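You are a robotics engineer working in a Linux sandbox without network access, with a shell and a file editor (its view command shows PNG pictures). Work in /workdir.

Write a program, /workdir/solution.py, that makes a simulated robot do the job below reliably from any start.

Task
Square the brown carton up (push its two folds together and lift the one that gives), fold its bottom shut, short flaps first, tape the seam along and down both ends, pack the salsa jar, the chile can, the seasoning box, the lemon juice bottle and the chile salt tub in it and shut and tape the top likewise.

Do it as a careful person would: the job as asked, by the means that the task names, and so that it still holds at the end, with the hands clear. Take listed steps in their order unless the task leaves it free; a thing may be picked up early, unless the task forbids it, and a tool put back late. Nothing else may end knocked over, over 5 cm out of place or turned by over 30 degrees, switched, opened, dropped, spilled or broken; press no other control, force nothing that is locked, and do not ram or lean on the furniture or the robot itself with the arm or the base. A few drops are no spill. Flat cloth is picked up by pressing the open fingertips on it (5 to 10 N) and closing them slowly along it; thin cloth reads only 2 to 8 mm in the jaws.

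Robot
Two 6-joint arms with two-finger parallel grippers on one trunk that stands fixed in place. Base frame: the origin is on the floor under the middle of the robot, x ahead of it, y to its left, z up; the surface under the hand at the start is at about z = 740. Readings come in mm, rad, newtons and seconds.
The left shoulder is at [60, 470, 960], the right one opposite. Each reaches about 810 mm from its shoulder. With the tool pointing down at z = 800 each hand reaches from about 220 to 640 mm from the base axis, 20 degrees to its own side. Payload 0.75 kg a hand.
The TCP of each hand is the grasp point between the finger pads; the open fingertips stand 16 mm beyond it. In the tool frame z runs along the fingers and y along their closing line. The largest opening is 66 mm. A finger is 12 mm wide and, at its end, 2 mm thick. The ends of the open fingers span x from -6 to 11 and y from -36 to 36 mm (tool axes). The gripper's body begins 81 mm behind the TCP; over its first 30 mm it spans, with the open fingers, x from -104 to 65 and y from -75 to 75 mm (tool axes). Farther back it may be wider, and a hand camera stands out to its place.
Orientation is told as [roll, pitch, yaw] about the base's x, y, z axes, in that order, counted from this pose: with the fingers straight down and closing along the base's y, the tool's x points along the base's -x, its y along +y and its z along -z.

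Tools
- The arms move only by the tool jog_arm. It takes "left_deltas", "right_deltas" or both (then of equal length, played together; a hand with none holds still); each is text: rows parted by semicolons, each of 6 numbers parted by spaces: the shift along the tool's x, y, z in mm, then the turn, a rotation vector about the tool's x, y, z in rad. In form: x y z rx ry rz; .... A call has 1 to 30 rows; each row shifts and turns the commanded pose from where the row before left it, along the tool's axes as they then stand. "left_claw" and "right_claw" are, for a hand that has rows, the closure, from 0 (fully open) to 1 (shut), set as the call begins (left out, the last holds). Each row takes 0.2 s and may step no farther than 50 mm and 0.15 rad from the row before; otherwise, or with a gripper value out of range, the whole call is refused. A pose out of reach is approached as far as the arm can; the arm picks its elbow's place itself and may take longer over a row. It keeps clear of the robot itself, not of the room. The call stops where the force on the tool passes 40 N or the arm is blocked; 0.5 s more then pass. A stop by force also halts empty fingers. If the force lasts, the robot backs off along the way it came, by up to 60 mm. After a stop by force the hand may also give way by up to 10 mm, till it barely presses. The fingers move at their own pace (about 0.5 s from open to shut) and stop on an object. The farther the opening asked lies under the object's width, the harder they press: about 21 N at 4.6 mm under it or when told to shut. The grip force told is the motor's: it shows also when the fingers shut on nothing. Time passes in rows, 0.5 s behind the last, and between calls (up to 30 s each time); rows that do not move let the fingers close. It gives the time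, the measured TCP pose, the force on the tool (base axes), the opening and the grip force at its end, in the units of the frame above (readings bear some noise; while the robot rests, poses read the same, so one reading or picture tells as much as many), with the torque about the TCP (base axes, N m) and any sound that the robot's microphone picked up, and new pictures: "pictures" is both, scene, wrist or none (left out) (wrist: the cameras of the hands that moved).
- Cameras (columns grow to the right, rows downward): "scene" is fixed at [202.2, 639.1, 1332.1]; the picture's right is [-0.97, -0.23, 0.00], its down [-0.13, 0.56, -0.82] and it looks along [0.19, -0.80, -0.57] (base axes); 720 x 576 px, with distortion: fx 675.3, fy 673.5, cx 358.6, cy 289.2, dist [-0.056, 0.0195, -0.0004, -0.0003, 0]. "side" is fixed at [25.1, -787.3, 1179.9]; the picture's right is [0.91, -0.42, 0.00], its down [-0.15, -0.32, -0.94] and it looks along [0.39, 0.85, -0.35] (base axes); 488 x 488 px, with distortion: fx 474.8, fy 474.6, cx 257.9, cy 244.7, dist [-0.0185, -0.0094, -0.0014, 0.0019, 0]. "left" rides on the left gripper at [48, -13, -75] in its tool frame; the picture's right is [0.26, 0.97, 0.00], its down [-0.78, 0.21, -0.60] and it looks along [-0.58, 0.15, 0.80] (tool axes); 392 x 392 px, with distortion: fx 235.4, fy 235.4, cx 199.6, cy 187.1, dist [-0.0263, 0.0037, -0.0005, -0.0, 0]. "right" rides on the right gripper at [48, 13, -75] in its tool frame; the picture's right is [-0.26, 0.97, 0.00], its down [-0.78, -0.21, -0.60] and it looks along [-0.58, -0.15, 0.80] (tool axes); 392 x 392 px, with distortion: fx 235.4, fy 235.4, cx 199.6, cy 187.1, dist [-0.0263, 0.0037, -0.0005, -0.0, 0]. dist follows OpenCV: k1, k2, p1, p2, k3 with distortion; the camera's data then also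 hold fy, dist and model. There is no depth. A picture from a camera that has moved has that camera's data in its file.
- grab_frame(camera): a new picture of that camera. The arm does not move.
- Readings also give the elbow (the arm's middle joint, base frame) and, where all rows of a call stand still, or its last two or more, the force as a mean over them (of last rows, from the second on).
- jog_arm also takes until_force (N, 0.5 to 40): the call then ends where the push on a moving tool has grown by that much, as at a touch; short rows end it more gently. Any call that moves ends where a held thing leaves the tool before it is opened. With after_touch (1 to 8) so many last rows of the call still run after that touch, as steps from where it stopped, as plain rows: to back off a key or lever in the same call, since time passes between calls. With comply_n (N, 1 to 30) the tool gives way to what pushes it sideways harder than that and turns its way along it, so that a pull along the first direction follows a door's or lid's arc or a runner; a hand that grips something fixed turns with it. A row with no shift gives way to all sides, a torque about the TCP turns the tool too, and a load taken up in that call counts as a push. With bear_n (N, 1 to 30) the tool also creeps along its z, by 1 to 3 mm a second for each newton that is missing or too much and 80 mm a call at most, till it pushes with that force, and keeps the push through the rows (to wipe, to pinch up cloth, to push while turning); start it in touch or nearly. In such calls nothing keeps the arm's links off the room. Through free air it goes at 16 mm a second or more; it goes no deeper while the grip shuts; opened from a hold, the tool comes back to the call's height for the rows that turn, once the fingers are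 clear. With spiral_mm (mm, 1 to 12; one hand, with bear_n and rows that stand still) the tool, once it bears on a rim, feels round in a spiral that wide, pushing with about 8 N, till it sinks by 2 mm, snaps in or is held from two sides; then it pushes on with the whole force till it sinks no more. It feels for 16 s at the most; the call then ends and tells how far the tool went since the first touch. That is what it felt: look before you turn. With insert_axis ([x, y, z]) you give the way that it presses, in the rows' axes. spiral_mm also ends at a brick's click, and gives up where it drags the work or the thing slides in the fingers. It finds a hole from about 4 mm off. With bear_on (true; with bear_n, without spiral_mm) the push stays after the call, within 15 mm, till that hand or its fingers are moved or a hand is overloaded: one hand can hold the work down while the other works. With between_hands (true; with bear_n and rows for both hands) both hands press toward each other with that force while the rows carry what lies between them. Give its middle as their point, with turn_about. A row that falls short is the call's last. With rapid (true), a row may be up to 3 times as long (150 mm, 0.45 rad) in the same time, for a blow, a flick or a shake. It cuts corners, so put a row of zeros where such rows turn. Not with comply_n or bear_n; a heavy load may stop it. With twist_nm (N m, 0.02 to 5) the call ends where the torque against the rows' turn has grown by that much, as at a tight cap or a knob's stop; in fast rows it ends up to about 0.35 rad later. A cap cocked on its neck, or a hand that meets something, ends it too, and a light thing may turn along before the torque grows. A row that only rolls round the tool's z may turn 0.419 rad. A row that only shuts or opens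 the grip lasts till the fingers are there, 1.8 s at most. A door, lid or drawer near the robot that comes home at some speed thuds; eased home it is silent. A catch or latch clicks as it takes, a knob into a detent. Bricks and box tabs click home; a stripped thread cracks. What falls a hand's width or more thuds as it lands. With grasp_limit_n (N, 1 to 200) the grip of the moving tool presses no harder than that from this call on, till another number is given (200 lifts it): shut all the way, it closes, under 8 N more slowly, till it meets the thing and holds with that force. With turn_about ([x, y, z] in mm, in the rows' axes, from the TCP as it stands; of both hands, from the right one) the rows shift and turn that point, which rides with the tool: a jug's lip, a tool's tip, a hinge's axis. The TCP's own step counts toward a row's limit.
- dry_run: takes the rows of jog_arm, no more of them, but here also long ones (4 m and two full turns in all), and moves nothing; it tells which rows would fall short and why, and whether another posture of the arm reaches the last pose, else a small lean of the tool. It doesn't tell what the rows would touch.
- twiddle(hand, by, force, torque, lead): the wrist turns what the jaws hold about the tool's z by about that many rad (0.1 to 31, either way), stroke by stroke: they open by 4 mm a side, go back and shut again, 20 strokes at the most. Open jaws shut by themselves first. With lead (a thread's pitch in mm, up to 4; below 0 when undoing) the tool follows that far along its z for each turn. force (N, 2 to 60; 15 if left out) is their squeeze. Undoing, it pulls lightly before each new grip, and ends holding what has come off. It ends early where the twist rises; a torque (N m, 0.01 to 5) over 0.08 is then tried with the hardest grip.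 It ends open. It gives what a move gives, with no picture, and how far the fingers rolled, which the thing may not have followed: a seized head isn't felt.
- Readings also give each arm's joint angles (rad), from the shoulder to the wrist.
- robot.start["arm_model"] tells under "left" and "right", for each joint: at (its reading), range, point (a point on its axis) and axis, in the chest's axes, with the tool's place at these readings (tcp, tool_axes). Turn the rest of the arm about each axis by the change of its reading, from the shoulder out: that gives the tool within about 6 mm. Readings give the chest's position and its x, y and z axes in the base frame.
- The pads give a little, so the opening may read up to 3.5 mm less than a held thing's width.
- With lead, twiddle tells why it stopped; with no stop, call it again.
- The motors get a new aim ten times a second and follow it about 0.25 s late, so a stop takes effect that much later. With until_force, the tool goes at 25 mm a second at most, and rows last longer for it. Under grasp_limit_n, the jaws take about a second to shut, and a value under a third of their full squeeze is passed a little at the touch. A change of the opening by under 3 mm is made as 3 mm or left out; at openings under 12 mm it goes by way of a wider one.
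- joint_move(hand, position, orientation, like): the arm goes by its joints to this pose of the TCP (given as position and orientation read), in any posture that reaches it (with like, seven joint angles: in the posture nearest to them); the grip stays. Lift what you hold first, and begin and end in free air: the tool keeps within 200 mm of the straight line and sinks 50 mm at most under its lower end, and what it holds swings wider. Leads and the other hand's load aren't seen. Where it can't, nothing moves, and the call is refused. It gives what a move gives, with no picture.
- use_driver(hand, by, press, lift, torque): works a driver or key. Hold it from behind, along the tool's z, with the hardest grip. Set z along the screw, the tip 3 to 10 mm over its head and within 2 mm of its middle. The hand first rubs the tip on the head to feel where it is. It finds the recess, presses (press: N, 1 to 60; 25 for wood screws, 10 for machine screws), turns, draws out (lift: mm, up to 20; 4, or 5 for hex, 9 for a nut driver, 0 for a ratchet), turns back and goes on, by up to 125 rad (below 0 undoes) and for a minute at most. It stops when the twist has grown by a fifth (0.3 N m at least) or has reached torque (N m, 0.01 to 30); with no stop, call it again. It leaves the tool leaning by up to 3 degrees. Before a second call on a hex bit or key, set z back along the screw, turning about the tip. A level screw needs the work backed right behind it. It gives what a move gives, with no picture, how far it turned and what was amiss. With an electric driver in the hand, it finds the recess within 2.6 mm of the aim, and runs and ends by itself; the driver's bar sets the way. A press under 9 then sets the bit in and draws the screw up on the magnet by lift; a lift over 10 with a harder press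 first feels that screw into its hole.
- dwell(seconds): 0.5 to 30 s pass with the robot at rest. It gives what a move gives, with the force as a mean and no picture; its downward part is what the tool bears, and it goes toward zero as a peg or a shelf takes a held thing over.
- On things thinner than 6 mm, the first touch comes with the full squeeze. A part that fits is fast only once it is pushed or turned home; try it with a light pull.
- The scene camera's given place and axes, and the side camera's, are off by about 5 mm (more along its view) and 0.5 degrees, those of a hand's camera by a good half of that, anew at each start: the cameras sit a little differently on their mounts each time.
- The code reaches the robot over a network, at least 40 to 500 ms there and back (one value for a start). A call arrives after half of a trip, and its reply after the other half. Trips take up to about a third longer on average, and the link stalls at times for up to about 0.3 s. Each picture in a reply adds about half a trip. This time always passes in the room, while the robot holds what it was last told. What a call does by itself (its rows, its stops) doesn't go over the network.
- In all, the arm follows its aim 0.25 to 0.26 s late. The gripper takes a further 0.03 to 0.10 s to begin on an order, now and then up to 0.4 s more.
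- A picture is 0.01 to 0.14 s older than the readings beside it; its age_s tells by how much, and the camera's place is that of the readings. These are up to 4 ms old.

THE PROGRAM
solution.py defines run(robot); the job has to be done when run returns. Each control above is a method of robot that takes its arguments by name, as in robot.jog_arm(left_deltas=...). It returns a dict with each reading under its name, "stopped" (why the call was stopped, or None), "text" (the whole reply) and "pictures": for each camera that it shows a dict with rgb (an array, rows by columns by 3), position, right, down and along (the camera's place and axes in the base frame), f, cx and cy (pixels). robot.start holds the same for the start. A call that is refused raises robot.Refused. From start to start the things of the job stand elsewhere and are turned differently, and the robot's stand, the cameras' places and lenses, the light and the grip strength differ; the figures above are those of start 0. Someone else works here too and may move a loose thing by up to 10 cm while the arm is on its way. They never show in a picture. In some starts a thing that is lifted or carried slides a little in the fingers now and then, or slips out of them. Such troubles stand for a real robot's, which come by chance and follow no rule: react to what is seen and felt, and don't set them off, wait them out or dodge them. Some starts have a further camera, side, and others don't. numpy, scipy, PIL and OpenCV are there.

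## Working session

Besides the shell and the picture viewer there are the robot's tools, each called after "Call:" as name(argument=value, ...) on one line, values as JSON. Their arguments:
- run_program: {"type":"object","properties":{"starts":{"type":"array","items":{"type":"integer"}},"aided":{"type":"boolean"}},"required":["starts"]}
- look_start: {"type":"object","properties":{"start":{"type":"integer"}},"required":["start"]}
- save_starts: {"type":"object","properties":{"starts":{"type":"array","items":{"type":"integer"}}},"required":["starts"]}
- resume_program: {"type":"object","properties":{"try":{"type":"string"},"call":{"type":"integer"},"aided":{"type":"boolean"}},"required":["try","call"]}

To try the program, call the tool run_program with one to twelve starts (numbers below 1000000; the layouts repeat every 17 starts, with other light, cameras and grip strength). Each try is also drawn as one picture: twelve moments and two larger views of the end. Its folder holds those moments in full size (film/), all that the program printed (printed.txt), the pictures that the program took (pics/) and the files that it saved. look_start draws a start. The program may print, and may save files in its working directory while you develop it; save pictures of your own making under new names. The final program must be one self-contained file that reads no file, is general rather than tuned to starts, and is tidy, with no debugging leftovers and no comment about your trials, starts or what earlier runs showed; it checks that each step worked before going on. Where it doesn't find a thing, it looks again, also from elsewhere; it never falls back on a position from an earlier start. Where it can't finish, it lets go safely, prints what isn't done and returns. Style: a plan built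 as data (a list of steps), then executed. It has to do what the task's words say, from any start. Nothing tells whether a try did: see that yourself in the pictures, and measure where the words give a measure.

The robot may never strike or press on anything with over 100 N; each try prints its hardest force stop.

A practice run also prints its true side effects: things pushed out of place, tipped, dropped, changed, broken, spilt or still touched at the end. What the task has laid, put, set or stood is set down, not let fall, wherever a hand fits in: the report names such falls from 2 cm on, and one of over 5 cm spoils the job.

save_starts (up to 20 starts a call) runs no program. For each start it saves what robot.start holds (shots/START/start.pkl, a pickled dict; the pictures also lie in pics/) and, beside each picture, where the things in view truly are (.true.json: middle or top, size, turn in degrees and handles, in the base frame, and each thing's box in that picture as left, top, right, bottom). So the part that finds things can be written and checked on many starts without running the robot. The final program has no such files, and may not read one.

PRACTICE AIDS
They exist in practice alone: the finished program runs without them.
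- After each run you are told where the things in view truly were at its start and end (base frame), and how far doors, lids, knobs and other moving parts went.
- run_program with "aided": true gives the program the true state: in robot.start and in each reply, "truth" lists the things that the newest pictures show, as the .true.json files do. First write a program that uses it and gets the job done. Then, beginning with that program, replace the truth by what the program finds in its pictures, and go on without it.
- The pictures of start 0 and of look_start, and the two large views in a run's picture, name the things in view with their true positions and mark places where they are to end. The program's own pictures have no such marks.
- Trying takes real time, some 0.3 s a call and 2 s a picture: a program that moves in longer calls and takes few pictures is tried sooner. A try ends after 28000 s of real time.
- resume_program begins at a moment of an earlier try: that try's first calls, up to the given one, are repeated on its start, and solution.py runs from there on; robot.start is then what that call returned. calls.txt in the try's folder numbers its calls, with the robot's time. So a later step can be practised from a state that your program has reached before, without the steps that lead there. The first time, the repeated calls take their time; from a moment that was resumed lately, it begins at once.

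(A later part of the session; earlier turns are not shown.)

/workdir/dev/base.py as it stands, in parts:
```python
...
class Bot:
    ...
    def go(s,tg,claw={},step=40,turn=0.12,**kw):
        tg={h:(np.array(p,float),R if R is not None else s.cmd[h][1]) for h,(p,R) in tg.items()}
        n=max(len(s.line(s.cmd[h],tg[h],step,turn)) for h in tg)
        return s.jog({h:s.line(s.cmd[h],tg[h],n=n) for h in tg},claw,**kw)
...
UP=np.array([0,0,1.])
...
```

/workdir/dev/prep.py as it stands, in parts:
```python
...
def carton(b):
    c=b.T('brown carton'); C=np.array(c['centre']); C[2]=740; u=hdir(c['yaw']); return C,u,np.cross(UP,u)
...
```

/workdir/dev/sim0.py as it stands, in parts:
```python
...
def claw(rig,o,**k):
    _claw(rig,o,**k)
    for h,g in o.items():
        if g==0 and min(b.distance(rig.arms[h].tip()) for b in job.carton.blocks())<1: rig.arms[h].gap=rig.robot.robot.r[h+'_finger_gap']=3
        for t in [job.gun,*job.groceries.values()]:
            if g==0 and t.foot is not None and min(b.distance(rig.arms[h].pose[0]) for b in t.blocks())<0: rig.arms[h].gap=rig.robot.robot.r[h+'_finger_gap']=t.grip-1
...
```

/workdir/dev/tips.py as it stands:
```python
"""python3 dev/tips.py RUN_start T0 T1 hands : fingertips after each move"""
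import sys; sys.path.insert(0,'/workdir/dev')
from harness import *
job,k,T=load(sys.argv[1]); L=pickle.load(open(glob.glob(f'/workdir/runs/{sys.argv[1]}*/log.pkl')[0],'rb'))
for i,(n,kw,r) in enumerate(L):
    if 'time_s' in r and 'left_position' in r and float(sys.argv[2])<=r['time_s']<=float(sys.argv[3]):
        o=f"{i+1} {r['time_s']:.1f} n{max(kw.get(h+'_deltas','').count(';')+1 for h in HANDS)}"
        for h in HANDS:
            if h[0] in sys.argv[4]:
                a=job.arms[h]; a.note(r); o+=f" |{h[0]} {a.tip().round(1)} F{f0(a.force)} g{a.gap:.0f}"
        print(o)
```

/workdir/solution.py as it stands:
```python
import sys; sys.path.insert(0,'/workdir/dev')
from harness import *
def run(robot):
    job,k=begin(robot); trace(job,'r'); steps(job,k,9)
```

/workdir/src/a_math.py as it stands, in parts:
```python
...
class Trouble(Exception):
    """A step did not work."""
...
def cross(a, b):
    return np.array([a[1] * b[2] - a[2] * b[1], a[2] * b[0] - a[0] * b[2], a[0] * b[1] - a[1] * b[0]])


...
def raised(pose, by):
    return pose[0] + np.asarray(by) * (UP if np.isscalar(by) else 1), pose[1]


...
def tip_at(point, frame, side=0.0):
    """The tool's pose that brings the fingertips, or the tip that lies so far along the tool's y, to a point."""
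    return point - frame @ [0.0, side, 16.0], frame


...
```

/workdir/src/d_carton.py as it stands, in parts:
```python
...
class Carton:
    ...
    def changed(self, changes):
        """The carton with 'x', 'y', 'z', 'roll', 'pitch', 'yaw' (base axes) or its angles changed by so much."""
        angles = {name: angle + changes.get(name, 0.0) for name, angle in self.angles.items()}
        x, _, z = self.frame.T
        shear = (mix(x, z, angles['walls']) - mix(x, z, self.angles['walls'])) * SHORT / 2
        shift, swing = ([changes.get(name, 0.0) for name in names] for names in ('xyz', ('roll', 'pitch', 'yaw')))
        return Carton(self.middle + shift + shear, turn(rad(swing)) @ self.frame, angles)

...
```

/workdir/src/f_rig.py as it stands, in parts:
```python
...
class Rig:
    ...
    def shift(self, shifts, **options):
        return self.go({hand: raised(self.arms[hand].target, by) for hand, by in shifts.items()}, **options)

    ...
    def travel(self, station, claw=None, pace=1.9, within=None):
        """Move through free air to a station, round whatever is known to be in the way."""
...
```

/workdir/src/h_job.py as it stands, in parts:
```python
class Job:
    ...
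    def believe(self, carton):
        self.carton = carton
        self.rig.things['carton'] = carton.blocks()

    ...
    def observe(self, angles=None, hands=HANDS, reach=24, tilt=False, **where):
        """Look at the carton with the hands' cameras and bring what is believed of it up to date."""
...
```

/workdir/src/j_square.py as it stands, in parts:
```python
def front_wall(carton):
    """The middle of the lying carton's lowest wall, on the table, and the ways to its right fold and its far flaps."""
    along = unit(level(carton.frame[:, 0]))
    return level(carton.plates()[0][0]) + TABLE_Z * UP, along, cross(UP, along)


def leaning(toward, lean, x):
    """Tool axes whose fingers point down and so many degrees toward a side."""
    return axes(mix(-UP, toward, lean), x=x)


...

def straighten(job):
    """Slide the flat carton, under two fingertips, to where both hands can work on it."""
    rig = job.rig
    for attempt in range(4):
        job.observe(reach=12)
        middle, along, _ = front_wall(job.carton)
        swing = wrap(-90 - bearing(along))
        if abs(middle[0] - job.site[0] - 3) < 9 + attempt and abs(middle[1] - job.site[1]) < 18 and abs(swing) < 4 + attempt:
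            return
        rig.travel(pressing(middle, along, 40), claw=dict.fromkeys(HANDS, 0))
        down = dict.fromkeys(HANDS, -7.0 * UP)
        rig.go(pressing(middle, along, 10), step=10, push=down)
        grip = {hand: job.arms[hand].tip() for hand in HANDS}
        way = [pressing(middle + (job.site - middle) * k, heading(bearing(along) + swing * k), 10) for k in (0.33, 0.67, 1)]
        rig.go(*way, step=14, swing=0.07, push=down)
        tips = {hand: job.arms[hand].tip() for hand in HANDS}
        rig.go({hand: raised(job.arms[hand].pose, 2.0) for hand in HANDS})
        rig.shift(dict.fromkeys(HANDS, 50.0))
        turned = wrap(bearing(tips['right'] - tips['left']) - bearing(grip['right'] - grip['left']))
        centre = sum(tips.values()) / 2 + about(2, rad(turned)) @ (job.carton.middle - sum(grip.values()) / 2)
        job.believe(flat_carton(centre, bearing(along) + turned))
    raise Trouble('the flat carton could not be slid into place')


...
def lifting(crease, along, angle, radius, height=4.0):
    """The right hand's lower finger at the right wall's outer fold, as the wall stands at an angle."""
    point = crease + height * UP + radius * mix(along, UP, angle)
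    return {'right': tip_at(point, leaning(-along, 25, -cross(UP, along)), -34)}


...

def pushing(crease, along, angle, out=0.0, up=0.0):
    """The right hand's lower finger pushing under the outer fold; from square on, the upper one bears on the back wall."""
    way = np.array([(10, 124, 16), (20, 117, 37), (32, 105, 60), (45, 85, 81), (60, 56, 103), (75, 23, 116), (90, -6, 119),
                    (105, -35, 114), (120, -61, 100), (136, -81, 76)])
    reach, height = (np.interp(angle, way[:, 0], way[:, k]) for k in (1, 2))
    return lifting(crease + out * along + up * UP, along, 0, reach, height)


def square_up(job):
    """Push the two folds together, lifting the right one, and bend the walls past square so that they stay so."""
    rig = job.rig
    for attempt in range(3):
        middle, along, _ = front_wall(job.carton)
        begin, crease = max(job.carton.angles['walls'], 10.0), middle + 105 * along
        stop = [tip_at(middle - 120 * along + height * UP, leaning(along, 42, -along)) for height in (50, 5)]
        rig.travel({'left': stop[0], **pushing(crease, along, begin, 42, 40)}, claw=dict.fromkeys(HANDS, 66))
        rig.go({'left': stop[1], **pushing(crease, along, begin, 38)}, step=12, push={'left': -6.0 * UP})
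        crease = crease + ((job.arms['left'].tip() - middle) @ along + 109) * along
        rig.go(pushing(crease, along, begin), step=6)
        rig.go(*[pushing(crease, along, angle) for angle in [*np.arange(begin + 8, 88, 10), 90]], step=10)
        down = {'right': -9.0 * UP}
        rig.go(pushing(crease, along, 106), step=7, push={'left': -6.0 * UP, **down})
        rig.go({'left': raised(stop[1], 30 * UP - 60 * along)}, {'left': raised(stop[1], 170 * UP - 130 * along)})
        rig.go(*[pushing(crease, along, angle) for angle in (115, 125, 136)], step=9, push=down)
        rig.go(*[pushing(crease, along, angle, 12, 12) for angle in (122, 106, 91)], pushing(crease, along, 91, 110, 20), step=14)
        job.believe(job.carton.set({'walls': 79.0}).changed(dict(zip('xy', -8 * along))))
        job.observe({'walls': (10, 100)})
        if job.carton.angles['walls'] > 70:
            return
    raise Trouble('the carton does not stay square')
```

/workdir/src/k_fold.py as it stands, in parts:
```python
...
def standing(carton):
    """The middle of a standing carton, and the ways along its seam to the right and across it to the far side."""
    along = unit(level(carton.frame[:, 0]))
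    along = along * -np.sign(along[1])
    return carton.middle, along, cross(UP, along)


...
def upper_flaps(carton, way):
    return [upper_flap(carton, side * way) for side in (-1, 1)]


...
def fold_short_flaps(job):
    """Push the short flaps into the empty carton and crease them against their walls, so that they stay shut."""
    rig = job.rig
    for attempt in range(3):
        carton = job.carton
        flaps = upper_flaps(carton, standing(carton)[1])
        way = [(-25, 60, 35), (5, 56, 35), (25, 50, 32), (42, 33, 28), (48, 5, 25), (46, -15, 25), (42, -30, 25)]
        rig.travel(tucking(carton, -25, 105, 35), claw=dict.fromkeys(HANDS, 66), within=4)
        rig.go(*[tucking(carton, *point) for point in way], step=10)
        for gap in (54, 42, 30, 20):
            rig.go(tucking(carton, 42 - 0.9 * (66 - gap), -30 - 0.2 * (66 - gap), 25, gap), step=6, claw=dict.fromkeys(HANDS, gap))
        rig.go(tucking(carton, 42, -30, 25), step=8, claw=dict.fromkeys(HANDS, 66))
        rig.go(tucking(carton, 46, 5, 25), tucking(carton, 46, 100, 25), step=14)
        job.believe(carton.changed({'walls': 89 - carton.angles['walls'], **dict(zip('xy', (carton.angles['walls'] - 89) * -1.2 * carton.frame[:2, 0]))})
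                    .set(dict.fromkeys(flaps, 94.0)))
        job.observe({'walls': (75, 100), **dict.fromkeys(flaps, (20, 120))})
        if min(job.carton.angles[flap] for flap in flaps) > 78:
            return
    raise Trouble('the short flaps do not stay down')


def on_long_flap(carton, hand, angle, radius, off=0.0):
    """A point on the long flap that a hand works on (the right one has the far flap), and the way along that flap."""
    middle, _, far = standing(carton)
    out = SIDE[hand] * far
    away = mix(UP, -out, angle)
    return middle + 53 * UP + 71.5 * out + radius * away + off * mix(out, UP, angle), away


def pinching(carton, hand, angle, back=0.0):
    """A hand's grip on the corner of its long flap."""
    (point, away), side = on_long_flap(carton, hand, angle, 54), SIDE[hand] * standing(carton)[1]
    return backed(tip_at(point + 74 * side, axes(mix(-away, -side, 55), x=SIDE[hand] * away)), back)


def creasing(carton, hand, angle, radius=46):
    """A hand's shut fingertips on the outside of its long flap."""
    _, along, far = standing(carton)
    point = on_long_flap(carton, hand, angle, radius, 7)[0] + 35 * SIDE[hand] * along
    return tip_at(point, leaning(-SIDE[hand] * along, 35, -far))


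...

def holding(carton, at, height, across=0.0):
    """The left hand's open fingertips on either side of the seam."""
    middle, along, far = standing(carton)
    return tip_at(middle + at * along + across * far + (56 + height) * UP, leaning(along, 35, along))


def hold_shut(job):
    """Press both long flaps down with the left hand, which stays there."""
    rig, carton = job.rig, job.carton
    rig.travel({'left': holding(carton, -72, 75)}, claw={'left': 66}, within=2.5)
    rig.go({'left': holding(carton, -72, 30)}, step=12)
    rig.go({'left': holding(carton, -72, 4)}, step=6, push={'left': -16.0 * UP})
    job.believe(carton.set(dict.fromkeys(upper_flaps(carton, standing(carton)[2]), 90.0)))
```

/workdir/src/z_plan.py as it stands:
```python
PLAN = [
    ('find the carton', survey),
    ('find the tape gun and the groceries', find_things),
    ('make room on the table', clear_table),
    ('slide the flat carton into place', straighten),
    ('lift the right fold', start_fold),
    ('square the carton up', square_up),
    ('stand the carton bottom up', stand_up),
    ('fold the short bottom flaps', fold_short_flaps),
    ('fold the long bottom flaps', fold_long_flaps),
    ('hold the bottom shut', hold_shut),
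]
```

```bash
cd /workdir; python3 - <<'E'
f='/workdir/src/j_square.py'
s=open(f).read()
a=s.index("def pushing(")
s=s[:a]+'''def pushing(crease, along, angle):
    """The right hand's shut fingers against the right wall, just under its outer fold, as it stands at an angle."""
    point = crease + SHORT * mix(along, UP, angle) - 6 * along - (9 + angle / 10) * UP
    return {'right': tip_at(point, leaning(-along, 22, -cross(UP, along)))}


def between_folds(job, contact, gap):
    """Set the left fingertips down as a stop for the left fold, and bring the right hand to the right one.

    Returns where the right wall's lower crease lies once the carton has slid to the stop.
    """
    rig, (middle, along, _) = job.rig, front_wall(job.carton)
    stop = tip_at(middle - 120 * along + 5 * UP, leaning(along, 42, -along))
    ready = raised(contact(middle + 105 * along)['right'], 34 * along)
    rig.travel({'left': raised(stop, 45.0), 'right': raised(ready, 8 * along + 30 * UP)}, claw={'left': 66, 'right': gap})
    rig.go({'left': stop, 'right': ready}, step=12, push={'left': -6.0 * UP})
    crease = middle + ((job.arms['left'].tip() - middle) @ along + 215) * along
    rig.go(contact(crease), step=6)
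    return crease


def push_folds(job):
    """Push the two folds together, the right one rising, until the walls are square; they spring half way back."""
    rig = job.rig
    for attempt in range(3):
        along, begin = front_wall(job.carton)[1], max(job.carton.angles['walls'], 10.0)
        crease = between_folds(job, lambda crease: pushing(crease, along, begin), 0)
        rig.go(*[pushing(crease, along, angle) for angle in [*np.arange(begin + 8, 88, 10), 93]], step=10)
        rig.go(*[pushing(crease + 6 * along, along, angle) for angle in (80, 65, 50)], pushing(crease + 50 * along, along, 50), step=14)
        rig.shift({'left': 50 * UP - 20 * along})
        job.believe(job.carton.set({'walls': 46.0}).changed(dict(zip('xy', -6 * along))))
        job.observe({'walls': (4, 70)})
        if job.carton.angles['walls'] > 36:
            return
    raise Trouble('the carton does not open')


def square_up(job):
    """Bend the walls well past square, so that they stay square."""
    rig = job.rig
    for attempt in range(3):
        along, begin = front_wall(job.carton)[1], job.carton.angles['walls']
        crease = between_folds(job, lambda crease: lifting(crease, along, begin, 125), 66)
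        rig.go(*[lifting(crease, along, angle, 123) for angle in np.arange(begin + 8, 98, 10)], lifting(crease, along, 105, 119), step=10)
        stop = job.arms['left'].target
        rig.go({'left': raised(stop, 30 * UP - 60 * along)}, {'left': raised(stop, 170 * UP - 130 * along)})
        rig.go(lifting(crease, along, 120, 112), lifting(crease, along, 136, 105), step=10)
        rig.go(lifting(crease, along, 120, 114), lifting(crease, along, 90, 122), step=12)
        rig.shift({'right': 70 * along + 20 * UP}, step=20)
        job.believe(job.carton.set({'walls': 79.0}).changed(dict(zip('xy', -6 * along))))
        job.observe({'walls': (40, 100)})
        if job.carton.angles['walls'] > 70:
            return
        straighten(job)
    raise Trouble('the carton does not stay square')
'''
s=s.replace("        straighten(job)\n    raise Trouble('the carton does not stay square')","    raise Trouble('the carton does not stay square')")
open(f,'w').write(s)
f='/workdir/src/z_plan.py'
s=open(f).read().replace("    ('square the carton up'","    ('push the folds together', push_folds),\n    ('square the carton up'"); open(f,'w').write(s)
E
sed -i 's/steps(job,k,9)/steps(job,k,10)/' solution.py; timeout 200 python3 dev/sim0.py 10 7 | cut -c1-170
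```

```text
7 True 31s 0s 73s 13s 21s 19s 22s 19s 18s 37s 7s cpu 4 ['105,295', '105,190', '15,190', '105,-190']
```

Call:
resume_program(try="075_start7", call=115, aided=true)

```text
start 7: the program ran to its end; ended at 266 s after 39 calls; force stops 0; side effects: kit salsa is still touched; kit chiles is still touched; kit mix is still touched; kit juice is still touched; picture: runs/079_start7/film.png
truly, at the start (base frame, mm): brown carton middle [315.0, 75.0, 742.0], turned -90.0 degrees; salsa jar middle [417.0, 287.0, 778.0], turned 28.0 degrees; brown carton inside top [268.0, 75.0, 813.0], turned -90.0 degrees; chile can middle [499.0, 32.0, 770.0], turned 83.0 degrees; seasoning box middle [526.0, 219.0, 779.0], turned 67.0 degrees; lemon juice bottle middle [474.0, -83.0, 782.0], turned -48.0 degrees; chile salt tub middle [490.0, -160.0, 781.0], turned -90.0 degrees; brown carton back wall middle [315.0, -65.0, 751.0], turned to 178.0 degrees (shut 90.0, open 0.0); brown carton back top flap middle [404.0, -65.0, 751.0], turned to 0.0 degrees (shut 90.0, open 0.0); brown carton back bottom flap middle [226.0, -65.0, 751.0], turned to 0.0 degrees (shut 90.0, open 0.0); red tape gun middle [356.0, -283.0, 769.0], turned 5.0 degrees; brown carton front top flap middle [404.0, 75.0, 742.0], turned to 0.0 degrees (shut 90.0, open 0.0); brown carton left wall middle [315.0, 110.0, 748.0], turned to 2.0 degrees (shut 90.0, open 0.0); brown carton left top flap middle [400.0, 110.0, 748.0], turned to 0.0 degrees (shut 90.0, open 0.0); brown carton front bottom flap middle [226.0, 75.0, 742.0], turned to 0.0 degrees (shut 90.0, open 0.0); brown carton left bottom flap middle [230.0, 110.0, 748.0], turned to 0.0 degrees (shut 90.0, open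 0.0)
truly, at the end (base frame, mm): brown carton middle [306.0, 318.0, 742.0], turned -86.0 degrees; salsa jar middle [111.0, 298.0, 871.0], turned -92.0 degrees; brown carton inside top [259.0, 315.0, 813.0], turned -86.0 degrees; chile can middle [26.0, -190.0, 863.0], turned 22.0 degrees; seasoning box middle [111.0, 191.0, 872.0], turned 97.0 degrees; lemon juice bottle middle [114.0, -189.0, 875.0], turned 102.0 degrees; chile salt tub middle [490.0, -160.0, 781.0], turned -90.0 degrees; brown carton back wall middle [312.0, 214.0, 839.0], turned to 137.9 degrees (shut 90.0, open 0.0); brown carton back top flap middle [401.0, 220.0, 839.0], turned to 0.0 degrees (shut 90.0, open 0.0); brown carton back bottom flap middle [224.0, 209.0, 839.0], turned to 0.0 degrees (shut 90.0, open 0.0); brown carton left wall middle [303.0, 372.0, 792.0], turned to 42.1 degrees (shut 90.0, open 0.0); brown carton left top flap middle [387.0, 377.0, 792.0], turned to 0.4 degrees (shut 90.0, open 0.0); brown carton left bottom flap middle [218.0, 367.0, 792.0], turned to 0.0 degrees (shut 90.0, open 0.0); brown carton right wall middle [316.0, 160.0, 789.0], turned to 42.1 degrees (shut 90.0, open 0.0); brown carton right top flap middle [400.0, 165.0, 789.0], turned to -0.0 degrees (shut 90.0, open 0.0); brown carton front top flap middle [395.0, 323.0, 742.0], turned to 0.1 degrees (shut 90.0, open 0.0)
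truly, parts that move: brown carton back wall turns from 90 (shut) to 0 (open) degrees: 178 at the start, 73.8 to 178 on the way, 137.9 at the end; brown carton back top flap turns from 90 (shut) to 0 (open) degrees: 0 at the start, 0 to 0 on the way, 0 at the end; brown carton back bottom flap turns from 90 (shut) to 0 (open) degrees: 0 at the start, 0 to 0 on the way, 0 at the end; brown carton front top flap turns from 90 (shut) to 0 (open) degrees: 0 at the start, -0.1 to 0.1 on the way, 0.1 at the end; brown carton left wall turns from 90 (shut) to 0 (open) degrees: 2 at the start, 2 to 106.2 on the way, 42.1 at the end; brown carton left top flap turns from 90 (shut) to 0 (open) degrees: 0 at the start, 0 to 0.4 on the way, 0.4 at the end; brown carton front bottom flap turns from 90 (shut) to 0 (open) degrees: 0 at the start, 0 to 0.1 on the way, 0.1 at the end; brown carton left bottom flap turns from 90 (shut) to 0 (open) degrees: 0 at the start, 0 to 0 on the way, 0 at the end
state 075_start7/job_00204.9.npy 0.0
  L112 t=210 C 317,134,742 y-86 t0 a=15 |r tip 327,-142,768 d-1,3,-2 F-5,-6,4 g0
  L114 t=213 C 316,147,742 y-86 t0 a=15 |r tip 327,-98,768 d-3,5,-2 F-7,-7,2 g0
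  L124 t=219 C 319,140,742 y-85 t0 a=96 |r tip 324,40,860 d-8,9,1 F-8,-13,1 g0
  L125 t=223 C 318,142,742 y-86 t0 a=42 |r tip 325,-101,829 d-2,3,4 F9,9,-4 g0
  L126 t=225 C 318,142,742 y-86 t0 a=42 |r tip 325,-101,829 d-1,3,4 F8,8,-5 g0
== 5 push the folds together (23s, cpu 1) t=227.5 t=228 C 318,142,742 y-86 t0 a=42 |r tip 312,-69,1017 d-1,1,4 F1,1,-6 g66
   belief C 311,137,742 y-86 up [0. 0. 1.] a=42 
  L112 t=234 C 318,142,742 y-86 t0 a=42 |r tip 327,-63,845 d-2,0,-2 F1,1,4 g66
  L114 t=237 C 317,156,742 y-86 t0 a=46 |r tip 325,-18,845 d-4,3,-2 F-6,-9,1 g66
  L140 t=242 C 319,150,742 y-85 t0 a=106 |r tip 319,103,875 d-6,5,-1 F-7,-18,0 g66
  L142 t=245 C 311,238,742 y-86 t0 a=66 |r tip 315,105,873 d-2,2,-0 F-9,-16,-2 g66
  L143 t=248 C 308,314,742 y-86 t0 a=46 |r tip 313,150,832 d-3,3,-1 F-9,-22,1 g66
  L144 t=251 C 306,318,742 y-86 t0 a=42 |r tip 314,76,872 d0,1,9 F10,18,-2 g66
  L145 t=254 C 306,318,742 y-86 t0 a=42 |r tip 319,7,895 d1,1,5 F9,13,-2 g66
FAILED 6 square the carton up
j_square.py", line 147, in square_up / job.observe({'walls': (40, 100)}) / h_job.py", line 67, in observe / raise Trouble('the carton is not where it should be') / built.Trouble: the carton is not where it should be / 
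 t=260 C 306,318,742 y-86 t0 a=42 |r tip 307,-62,1090 d0,1,-3 F1,2,-6 g66
   belief C 310,143,742 y-86 up [0. 0. 1.] a=79
```

```bash
cd /workdir; python3 - <<'E'
def sub(f,a,b):
    s=open(f).read(); assert a in s,(f,a); open(f,'w').write(s.replace(a,b))
f='/workdir/src/j_square.py'
sub(f,"np.arange(begin + 8, 98, 10)], lifting(crease, along, 105, 119), step=10)\n","np.arange(begin + 8, 95, 10)], lifting(crease, along, 100, 122), step=10)\n        down = {'right': -10.0 * UP}\n        rig.go(lifting(crease, along, 108, 119), step=5, push={'left': -6.0 * UP, **down})\n")
sub(f,"lifting(crease, along, 136, 105), step=10)","lifting(crease, along, 136, 107), step=10, push=down)")
E
grep -n " 227.5 " runs/079_start7/calls.txt
```

```text
127:127 227.5 s jog_arm
```

Call:
resume_program(try="079_start7", call=127, aided=true)

```text
start 7: the program ran to its end; ended at 370 s after 91 calls; force stops 1, the hardest at 40 N; side effects: kit salsa is still touched; kit chiles is still touched; kit mix is still touched; kit juice is still touched; picture: runs/080_start7/film.png
truly, at the start (base frame, mm): brown carton middle [315.0, 75.0, 742.0], turned -90.0 degrees; salsa jar middle [417.0, 287.0, 778.0], turned 28.0 degrees; brown carton inside top [268.0, 75.0, 813.0], turned -90.0 degrees; chile can middle [499.0, 32.0, 770.0], turned 83.0 degrees; seasoning box middle [526.0, 219.0, 779.0], turned 67.0 degrees; lemon juice bottle middle [474.0, -83.0, 782.0], turned -48.0 degrees; chile salt tub middle [490.0, -160.0, 781.0], turned -90.0 degrees; brown carton back wall middle [315.0, -65.0, 751.0], turned to 178.0 degrees (shut 90.0, open 0.0); brown carton back top flap middle [404.0, -65.0, 751.0], turned to 0.0 degrees (shut 90.0, open 0.0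); brown carton back bottom flap middle [226.0, -65.0, 751.0], turned to 0.0 degrees (shut 90.0, open 0.0); red tape gun middle [356.0, -283.0, 769.0], turned 5.0 degrees; brown carton front top flap middle [404.0, 75.0, 742.0], turned to 0.0 degrees (shut 90.0, open 0.0); brown carton left wall middle [315.0, 110.0, 748.0], turned to 2.0 degrees (shut 90.0, open 0.0); brown carton left top flap middle [400.0, 110.0, 748.0], turned to 0.0 degrees (shut 90.0, open 0.0); brown carton front bottom flap middle [226.0, 75.0, 742.0], turned to 0.0 degrees (shut 90.0, open 0.0); brown carton left bottom flap middle [230.0, 110.0, 748.0], turned to 0.0 degrees (shut 90.0, open 0.0)
truly, at the end (base frame, mm): brown carton middle [273.0, -32.0, 864.0], turned -106.0 degrees; salsa jar middle [111.0, 298.0, 871.0], turned -92.0 degrees; brown carton inside top [342.0, -51.0, 911.0], turned -106.0 degrees; chile can middle [26.0, -190.0, 863.0], turned 22.0 degrees; seasoning box middle [111.0, 191.0, 872.0], turned 97.0 degrees; lemon juice bottle middle [114.0, -189.0, 875.0], turned 102.0 degrees; chile salt tub middle [490.0, -160.0, 781.0], turned -90.0 degrees; brown carton right bottom flap middle [324.0, -122.0, 911.0], turned to 92.8 degrees (shut 90.0, open 0.0); brown carton right wall middle [313.0, -156.0, 864.0], turned to 88.2 degrees (shut 90.0, open 0.0); brown carton left bottom flap middle [360.0, 16.0, 912.0], turned to 92.8 degrees (shut 90.0, open 0.0); brown carton left wall middle [371.0, 50.0, 864.0], turned to 88.2 degrees (shut 90.0, open 0.0); brown carton back bottom flap middle [385.0, -68.0, 942.0], turned to 46.9 degrees (shut 90.0, open 0.0); brown carton front bottom flap middle [287.0, -36.0, 950.0], turned to 24.0 degrees (shut 90.0, open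 0.0); brown carton back wall middle [410.0, -75.0, 864.0], turned to 91.8 degrees (shut 90.0, open 0.0); brown carton right top flap middle [313.0, -156.0, 779.0], turned to -0.0 degrees (shut 90.0, open 0.0); brown carton left top flap middle [370.0, 49.0, 779.0], turned to 0.4 degrees (shut 90.0, open 0.0)
truly, parts that move: brown carton back wall turns from 90 (shut) to 0 (open) degrees: 178 at the start, 45 to 178 on the way, 91.8 at the end; brown carton back top flap turns from 90 (shut) to 0 (open) degrees: 0 at the start, 0 to 1 on the way, 1 at the end; brown carton back bottom flap turns from 90 (shut) to 0 (open) degrees: 0 at the start, -14.4 to 90.4 on the way, 46.9 at the end; brown carton front top flap turns from 90 (shut) to 0 (open) degrees: 0 at the start, -4.6 to 1.1 on the way, 1.1 at the end; brown carton left wall turns from 90 (shut) to 0 (open) degrees: 2 at the start, 2 to 135 on the way, 88.2 at the end; brown carton left top flap turns from 90 (shut) to 0 (open) degrees: 0 at the start, 0 to 0.4 on the way, 0.4 at the end; brown carton front bottom flap turns from 90 (shut) to 0 (open) degrees: 0 at the start, -1.5 to 50 on the way, 24 at the end; brown carton left bottom flap turns from 90 (shut) to 0 (open) degrees: 0 at the start, 0 to 161.1 on the way, 92.8 at the end
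,-142,868 d-1,2,0 F-6,-6,2 g66
  L75 t=307 C 241,-43,864 y-89 t90 a=88 LB=93 RB=93 |r tip 309,-138,994 d-0,2,4 F2,1,-6 g66
== 8 fold the short bottom flaps (27s, cpu 1) t=309.5 t=310 C 241,-43,864 y-89 t90 a=88 LB=93 RB=93 |r tip 251,-136,1113 d3,2,4 F2,-0,-7 g66
   belief C 230,-46,864 y-90 up [ 0. -1.  0.] a=89 LB=91 RB=92
  L113 t=318 C 241,-43,864 y-89 t90 a=88 LB=93 RB=93 |r tip 373,-122,976 d0,1,-5 F-7,-6,1 g50
  L115 t=324 C 239,-43,864 y-90 t90 a=88 BB=49 FB=50 LB=93 RB=93 |r tip 330,-123,954 d0,2,-6 F2,-0,9 g3
  L117 t=326 C 239,-43,864 y-90 t90 a=88 BB=52 FB=35 LB=93 RB=93 |r tip 328,-123,952 d2,2,-4 F2,-0,6 g3
  L119 t=330 C 239,-43,864 y-90 t90 a=88 BB=52 FB=24 LB=93 RB=93 |r tip 328,-123,952 d2,2,-4 F-0,0,6 g2
  L122 t=335 C 239,-43,864 y-90 t90 a=88 BB=53 FB=24 LB=93 RB=93 |r tip 328,-123,952 d2,2,-3 F-0,-0,6 g2
  L123 t=340 C 264,-40,864 y-99 t90 a=89 BB=54 FB=25 FT=-3 LB=93 RB=93 |r tip 339,-132,951 d-9,10,-3 F3,-2,3 g3
  L117 t=342 C 266,-39,865 y-100 t90 a=91 BB=37 FB=25 FT=-5 LB=93 RB=93 |r tip 352,-128,965 d-9,7,-4 F4,1,-2 g3
  L119 t=345 C 278,-36,864 y-105 t90 a=91 BB=30 FB=24 LB=93 RB=93 |r tip 324,-180,1000 d3,2,-2 F8,6,-2 g26
  L122 t=350 C 279,-37,864 y-105 t90 a=91 BB=31 FB=24 LB=93 RB=93 |r tip 386,-82,970 d-0,0,1 F2,0,6 g0
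  L123 t=354 C 276,-36,864 y-105 t90 a=88 BB=90 FB=24 LB=93 RB=93 |r tip 331,-86,917 d-4,4,-1 F2,-1,9 g0
  L124 t=357 C 273,-32,864 y-106 t90 a=88 BB=47 FB=24 LB=93 RB=93 |r tip 346,-80,1002 d1,-2,4 F1,2,-6 g0
  STOP 369.1 stopped in row 1 (right hand): the force on the tool passed its limit at 40 N (the readings are from after the stop); the commanded pose is now the me
FAILED 9 fold the long bottom flaps
k_fold.py", line 112, in fold_long_flaps / rig.travel({hand: pinching(carton, hand, begin[hand], 65) for hand in HANDS}, claw=dict.fromkeys(HANDS, 50), within=3) / f_rig.py", line 270, in travel / self.settle(*station, within=within or 0, tries=2 if within else 0) / f_rig.py", line 193, in settle / self.play({hand: [self.arms[hand].goal] for hand in hands}) / f_rig.py", line 137, in play / require('until_force' in options, f'the arm was stopped: {stopped}') / raise Trouble(trouble) / built.Trouble: the arm was stopped: stopped in row 1 (right hand): the force on the tool passed its limit at 40 N (the readings are from after the sto / 
 t=369 C 273,-32,864 y-106 t90 a=88 BB=47 FB=24 LB=93 RB=93 |r tip 308,-183,971 d0,0,0 F2,6,-2 g50
   belief C 263,-37,864 y-104 up [ 0. -1.  0.] a=89 BB=48 FB=26 LB=91 RB=92
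```

```bash
cd /workdir; head -32 runs/080_start7/printed.txt | cut -c1-140; timeout 60 python3 dev/tips.py 080_start7 317 341 l
```

```text
state 079_start7/job_00227.5.npy 0.0
  L112 t=232 C 318,142,742 y-86 t0 a=42 |r tip 326,-64,844 d-1,1,-2 F1,0,4 g66
  L114 t=235 C 318,155,742 y-86 t0 a=46 |r tip 324,-19,844 d-3,3,-1 F-7,-10,1 g66
  L140 t=239 C 319,150,742 y-85 t0 a=100 |r tip 319,91,880 d-5,6,-1 F-8,-17,-0 g66
  L142 t=242 C 319,149,742 y-85 t0 a=110 |r tip 316,107,862 d-3,6,9 F-6,-13,7 g66
  L144 t=245 C 319,149,742 y-85 t0 a=111 |r tip 315,108,861 d-3,5,10 F-4,-11,6 g66
  L145 t=248 C 322,154,742 y-86 t0 a=135 |r tip 313,147,830 d-3,6,3 F-7,-18,14 g66
  L146 t=251 C 317,146,742 y-86 t0 a=94 |r tip 315,73,871 d-0,3,9 F10,17,-2 g66
  L147 t=253 C 317,146,742 y-86 t0 a=84 |r tip 320,5,895 d-1,1,6 F9,14,-3 g66
== 6 square the carton up (29s, cpu 1) t=256.8 t=257 C 317,146,742 y-86 t0 a=84 |r tip 309,-25,1034 d-2,-2,3 F2,4,-5 g66
   belief C 310,143,742 y-86 up [0. 0. 1.] a=84 
  L37 t=266 C 317,146,742 y-86 t0 a=84 |r tip 220,122,884 d-1,-0,1 F-1,-12,4 g66
  L40 t=274 C 246,-34,869 y-89 t87 a=83 |r tip 378,-50,970 d-2,2,0 F2,1,2 g2
  L42 t=276 C 248,-33,867 y-90 t91 a=83 |r tip 383,-51,959 d-7,4,-5 F4,0,11 g2
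  L45 t=280 C 246,-33,864 y-90 t90 a=82 |r tip 380,-76,1007 d-4,0,6 F2,2,-6 g50
== 7 stand the carton bottom up (26s, cpu 1) t=282.9 t=283 C 246,-33,864 y-90 t90 a=82 |r tip 309,-148,1119 d-2,2,-2 F5,4,-3 g66
   belief C 238,-36,864 y-90 up [ 0. -1.  0.] a=82 
  L71 t=294 C 245,-38,864 y-91 t90 a=87 LB=120 RB=125 |r tip 310,-139,869 d-1,-1,-1 F0,1,7 g66
  L73 t=296 C 242,-39,864 y-90 t90 a=86 LB=133 RB=135 |r tip 308,-142,868 d1,-3,1 F7,11,-4 g54
  L73 t=298 C 239,-40,864 y-89 t90 a=86 LB=146 RB=146 |r tip 306,-146,867 d3,-4,1 F6,10,-4 g42
  L73 t=300 C 237,-43,865 y-88 t90 a=87 LB=161 RB=158 |r tip 304,-151,868 d5,-5,1 F7,12,-6 g31
  L73 t=302 C 232,-44,867 y-88 t90 a=89 LB=161 RB=162 |r tip 300,-148,870 d9,-13,-1 F7,21,-5 g22
  L74 t=304 C 241,-43,864 y-89 t90 a=88 LB=129 RB=128 |r tip 310,-142,868 d-1,2,0 F-6,-6,2 g66
  L75 t=307 C 241,-43,864 y-89 t90 a=88 LB=93 RB=93 |r tip 309,-138,994 d-0,2,4 F2,1,-6 g66
== 8 fold the short bottom flaps (27s, cpu 1) t=309.5 t=310 C 241,-43,864 y-89 t90 a=88 LB=93 RB=93 |r tip 251,-136,1113 d3,2,4 F2,-0,-7 g66
   belief C 230,-46,864 y-90 up [ 0. -1.  0.] a=89 LB=91 RB=92
  L113 t=318 C 241,-43,864 y-89 t90 a=88 LB=93 RB=93 |r tip 373,-122,976 d0,1,-5 F-7,-6,1 g50
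  L115 t=324 C 239,-43,864 y-90 t90 a=88 BB=49 FB=50 LB=93 RB=93 |r tip 330,-123,954 d0,2,-6 F2,-0,9 g3
  L117 t=326 C 239,-43,864 y-90 t90 a=88 BB=52 FB=35 LB=93 RB=93 |r tip 328,-123,952 d2,2,-4 F2,-0,6 g3
  L119 t=330 C 239,-43,864 y-90 t90 a=88 BB=52 FB=24 LB=93 RB=93 |r tip 328,-123,952 d2,2,-4 F-0,0,6 g2
  L122 t=335 C 239,-43,864 y-90 t90 a=88 BB=53 FB=24 LB=93 RB=93 |r tip 328,-123,952 d2,2,-3 F-0,-0,6 g2
  L123 t=340 C 264,-40,864 y-99 t90 a=89 BB=54 FB=25 FT=-3 LB=93 RB=93 |r tip 339,-132,951 d-9,10,-3 F3,-2,3 g3
59 317.8 n5 |l [227.   28.1 970.6] F-4,7,2 g50
61 320.1 n2 |l [227.7  27.5 971.1] F-4,7,1 g2
62 323.7 n14 |l [272.8  25.4 951.9] F-8,6,4 g3
64 326.0 n4 |l [262.3  26.  961. ] F8,-7,-1 g2
66 327.9 n1 |l [259.3  26.8 957.2] F8,-7,-3 g26
67 329.8 n5 |l [275.5  81.1 994.6] F8,-8,-3 g26
69 333.4 n11 |l [ 214.5  -11.8 1014.1] F-3,10,-3 g0
70 334.8 n3 |l [218.2 -14.5 973.5] F-0,1,4 g0
72 339.5 n15 |l [255.1 -23.  920. ] F-7,2,4 g0
```

View /workdir/runs/080_start7/film.png

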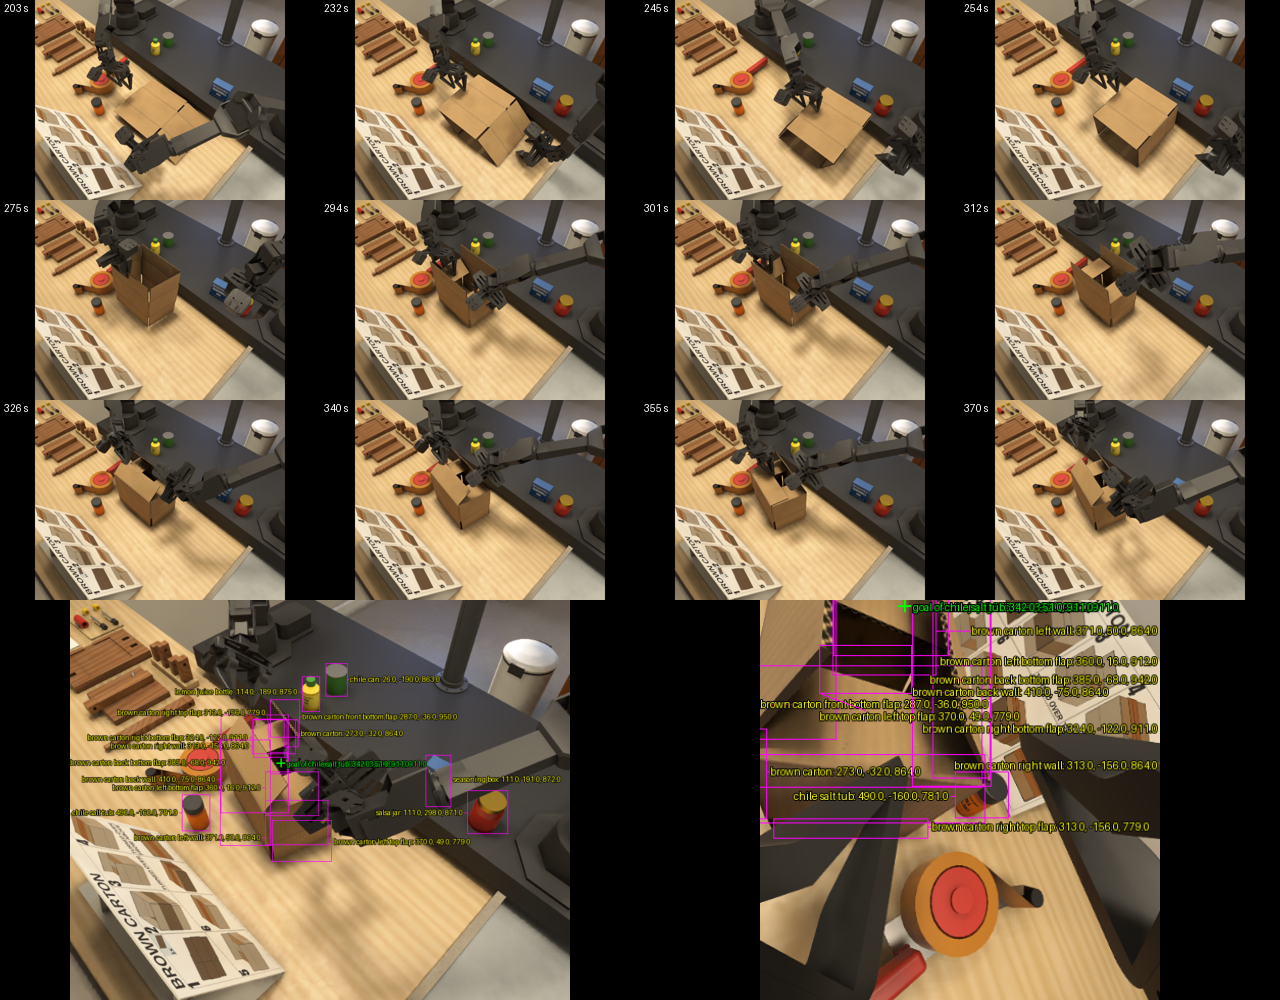

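```bash
cd /workdir; python3 - <<'E'
f='/workdir/src/k_fold.py'
s=open(f).read()
a=s.index("def creasing("); b=s.index("def holding(")
s=s[:a]+'''def long_flaps(carton):
    return dict(zip(HANDS, upper_flaps(carton, standing(carton)[2])))


def start_long_flaps(job):
    """Roll the long flaps inward by their corners, so that they keep a slant."""
    rig = job.rig
    for attempt in range(3):
        carton, flaps = job.carton, long_flaps(job.carton)
        begin = {hand: min(carton.angles[flaps[hand]], 35) for hand in HANDS}

        def grips(angle, share=1.0, back=0.0):
            return {hand: pinching(carton, hand, begin[hand] + (angle - begin[hand]) * share, back) for hand in HANDS}

        rig.travel(grips(0, 0, 65), claw=dict.fromkeys(HANDS, 50), within=3)
        rig.go(grips(0, 0), step=16)
        rig.claw(dict.fromkeys(HANDS, 0), rows=2)
        rig.go(grips(54, 0.35), grips(54, 0.7), grips(54), grips(54), grips(30), step=8, swing=0.08)
        rig.claw(dict.fromkeys(HANDS, 30))
        rig.go(grips(27, 1, 70), step=16)
        job.believe(carton.set(dict.fromkeys(flaps.values(), 25.0)))
        job.observe(dict.fromkeys(flaps.values(), (-12, 60)))
        if min(job.carton.angles[flap] for flap in flaps.values()) > 16:
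            return
    raise Trouble('the long flaps could not be started')


def creasing(carton, hand, angle, off=7.0):
    """A hand's shut fingertips on the outside of its long flap."""
    _, along, far = standing(carton)
    point = on_long_flap(carton, hand, angle, 55, off)[0] + 8 * SIDE[hand] * along
    return tip_at(point, leaning(-SIDE[hand] * along, 41, -far))


def fold_long_flaps(job):
    """Press both long flaps down at once, so that they stay half shut."""
    rig = job.rig
    for attempt in range(3):
        carton, flaps, far = job.carton, long_flaps(job.carton), standing(job.carton)[2]
        begin = {hand: carton.angles[flaps[hand]] for hand in HANDS}
        rig.travel({hand: raised(creasing(carton, hand, begin[hand], 20), 40.0) for hand in HANDS}, claw=dict.fromkeys(HANDS, 0), within=2.5)
        rig.go(*[{hand: creasing(carton, hand, begin[hand], off) for hand in HANDS} for off in (20, 7)], step=12)
        for angle in (42, 60, 76, 91):
            rig.go({hand: creasing(carton, hand, max(angle, begin[hand])) for hand in HANDS}, step=5,
                   push={hand: -9.0 * mix(SIDE[hand] * far, UP, angle) for hand in HANDS})
        rig.shift({hand: 75 * UP + 35 * SIDE[hand] * far for hand in HANDS}, step=14)
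        job.believe(carton.set(dict.fromkeys(flaps.values(), 50.0)))
        job.observe(dict.fromkeys(flaps.values(), (0, 85)))
        if min(job.carton.angles[flap] for flap in flaps.values()) > 40:
            return
    raise Trouble('the long flaps do not stay folded')


'''+s[b:]
s=s.replace("upper_flaps(carton, standing(carton)[2]), 90.0)","long_flaps(carton).values(), 90.0)")
s=s.replace("for gap in (54, 42, 30, 20):","for gap in (54, 42, 29):")
open(f,'w').write(s)
f='/workdir/src/z_plan.py'
s=open(f).read().replace("    ('fold the long bottom","    ('start the long bottom flaps', start_long_flaps),\n    ('fold the long bottom"); open(f,'w').write(s)
E
sed -i 's/steps(job,k,10)/steps(job,k,11)/' solution.py; timeout 200 python3 dev/sim0.py 11 7 | cut -c1-170; grep -n " 309.5 " runs/080_start7/calls.txt; cat dev/exp_gunpick.py; sed -n 73,97p dev/prep.py; grep -n -A8 "def gunR\|def tool_for" dev/base.py dev/geo.py | head -30
```

```text
7 True 31s 0s 73s 13s 21s 19s 23s 19s 17s 16s 16s 7s cpu 4 ['105,295', '105,190', '15,190', '105,-190']
180:180 309.5 s jog_arm
import sys; sys.path.insert(0,'/workdir/dev')
from prep import *
def gst(b,n,save=True):
    b.pic('scene',n if save else None); g=thing(b.truth,'red tape gun')
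    if not g: print(n,'no gun'); return
    G=gun_in_tool(b); print(n,g['centre'],'tilt',g['tilt'],'roller in tool',G[0].round(0),'gun x in tool',G[1][:,0],'y',G[1][:,1],b.pose('right')[0].round(0),b.force('right').round(1),b.r['right_finger_gap'],b.r['right_gripper_force'])
    return G
def run(robot):
    b=Dev(robot); h='right'; b.mem['skip']=list(GROC)+['red tape gun']
    g=b.T('red tape gun'); x=hdir(g['yaw']); H=np.array(g['handles'][0])
    R=frame(-UP,x=-x)
    b.enter(h,[(H+250*UP,R),(H,R),(H+330*UP+150*x,R),(np.array([310,-170,1130.]),rv([0.55,0,0])@R)],0); b.to(h,H+40*UP); b.settle(h,H+40*UP,R,n=2); b.by(h,(0,0,-44),step=12); b.claw(h,1); b.claw(h,1); gst(b,'grip')
    N=H+246*x
    for a in(15,30,45,60,75):
        b.to(h,N-246*x*np.cos(rad(a))+246*UP*np.sin(rad(a))-0.5*a*x,step=15); gst(b,f'a{a}',a>50)
    b.by(h,(-40,0,70),step=15); gst(b,'up')
    for f in(14,9):
        b.claw(h,1,grasp_limit_n=f); b.claw(h,1); gst(b,f'l{f}')
    b.claw(h,1,grasp_limit_n=200); b.claw(h,1); gst(b,'t'); b.pic('right','hand'); b.pic('side','side')
    for h in b.mem.get('watch',S): o+=f" |{h[0]} {f(b.pose(h)[0])} d{f(b.cmd[h][0]-b.pose(h)[0])} F{f(b.force(h))} g{b.r[h+'_finger_gap']:.0f}"
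    print(o)
def gun_true(b,h='right'):
    g=thing(b.truth,'red tape gun') or b.T('red tape gun'); c=np.array(g['centre']); d=np.array(g['handles'][0])-c
    z=-b.pose(h)[1][:,0]; e=unit(-d); z=unit(z-e*(z@e)); f=np.cross(z,e); a=np.arctan2(16.9,93.8)
    x=e*np.cos(a)-f*np.sin(a); Rg=np.column_stack([x,np.cross(z,x),z]); return c+Rg@ROLLER,Rg
class Taper:
    def __init__(s,b,h='right'):
        s.b=b; s.h=h; b.pic('scene'); s.M,s.u,s.v=standing(b); s.meas()
    def meas(s):
        r,Rg=gun_true(s.b); p,R=s.b.pose(s.h); s.G=(R.T@(r-p),R.T@Rg)
    def at(s,u,z,n,v=0): return tool_for(s.G,s.M+u*s.u+v*s.v+z*UP,gunR(n,s.u))
    def st(s,n,save=True,side=False):
        b=s.b; b.pic('scene',n if save else None); r,Rg=gun_true(b); M,u,v=standing(b); d=r-M; t=b.truth; c=thing(t,'brown carton')
        fl=''.join(f" {''.join(w[0] for w in x['name'].split()[2:4]).upper()}={x['now']:.0f}" for x in t if 'flap' in x['name'] and abs(x['now'])>5 and ('front' in x['name'] or 'back' in x['name']))
        f=lambda a:','.join(str(int(round(x))) for x in a)
        print(n,'roller',f([d@u,d@v,d[2]]),'n',int(np.degrees(np.arctan2(-Rg[2,1],-Rg[2,0]))),'M',f(M[:2]),c and (c['yaw'],c['tilt']),fl,'d',f(b.cmd[s.h][0]-b.pose(s.h)[0]),'F',f(b.force(s.h)),'g',b.r[s.h+'_finger_gap'],[x['name'] for x in t if 'tape' in x['name'] and 'gun' not in x['name']],b.r['time_s'])
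        if side: b.pic('side',n+'_s')
    def fix(s,u,z,n,k=2):
        for i in range(k):
            s.b.pic('scene'); r,Rg=gun_true(s.b); s.b.by(s.h,s.M+u*s.u+z*UP-r)
        s.off=s.b.cmd[s.h][0]-s.at(u,z,n)[0]
    def go(s,u,z,n,v=0,**k):
        p,R=s.at(u,z,n,v); r=s.b.to(s.h,p+s.off,R,**k)
        if 'sound' in r['text'] or 'heard' in r['text']: print('   ',[l for l in r['text'].split('\n') if 'sound' in l or 'heard' in l])
dev/base.py:172:def gunR(n_deg,travel):
dev/base.py-173-    """gun rotation: plane vertical, travel dir horizontal; n = direction of 'down' in gun frame"""
dev/base.py-174-    t=unit(travel); d=np.array([0,0,-1.]); n=np.radians(n_deg)
dev/base.py-175-    x=d*np.cos(n)+t*np.sin(n); y=d*np.sin(n)-t*np.cos(n)
dev/base.py-176-    return np.column_stack([x,y,np.cross(x,y)])
dev/base.py:177:def tool_for(G,roller,Rg):
dev/base.py-178-    R=Rg@G[1].T; return np.array(roller,float)-R@G[0],R
dev/base.py-179-def look(h,target,campos,up=(0,0,1)):
dev/base.py-180-    """tool pose so the hand camera at campos looks at target; picture 'up' (tool +x side) roughly along up"""
dev/base.py-181-    z=unit(np.array(target,float)-campos); d=-np.array(up,float); d=unit(d-z*(d@z)); Rc=np.column_stack([np.cross(d,z),d,z])
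dev/base.py-182-    u,_,vt=np.linalg.svd(CAMR[h]); R=Rc@(u@vt).T
dev/base.py-183-    return np.array(campos,float)-R@CAMP[h],R
dev/base.py-184-
dev/base.py-185-def tipat(tip,R,off=(0,0,16)):
```

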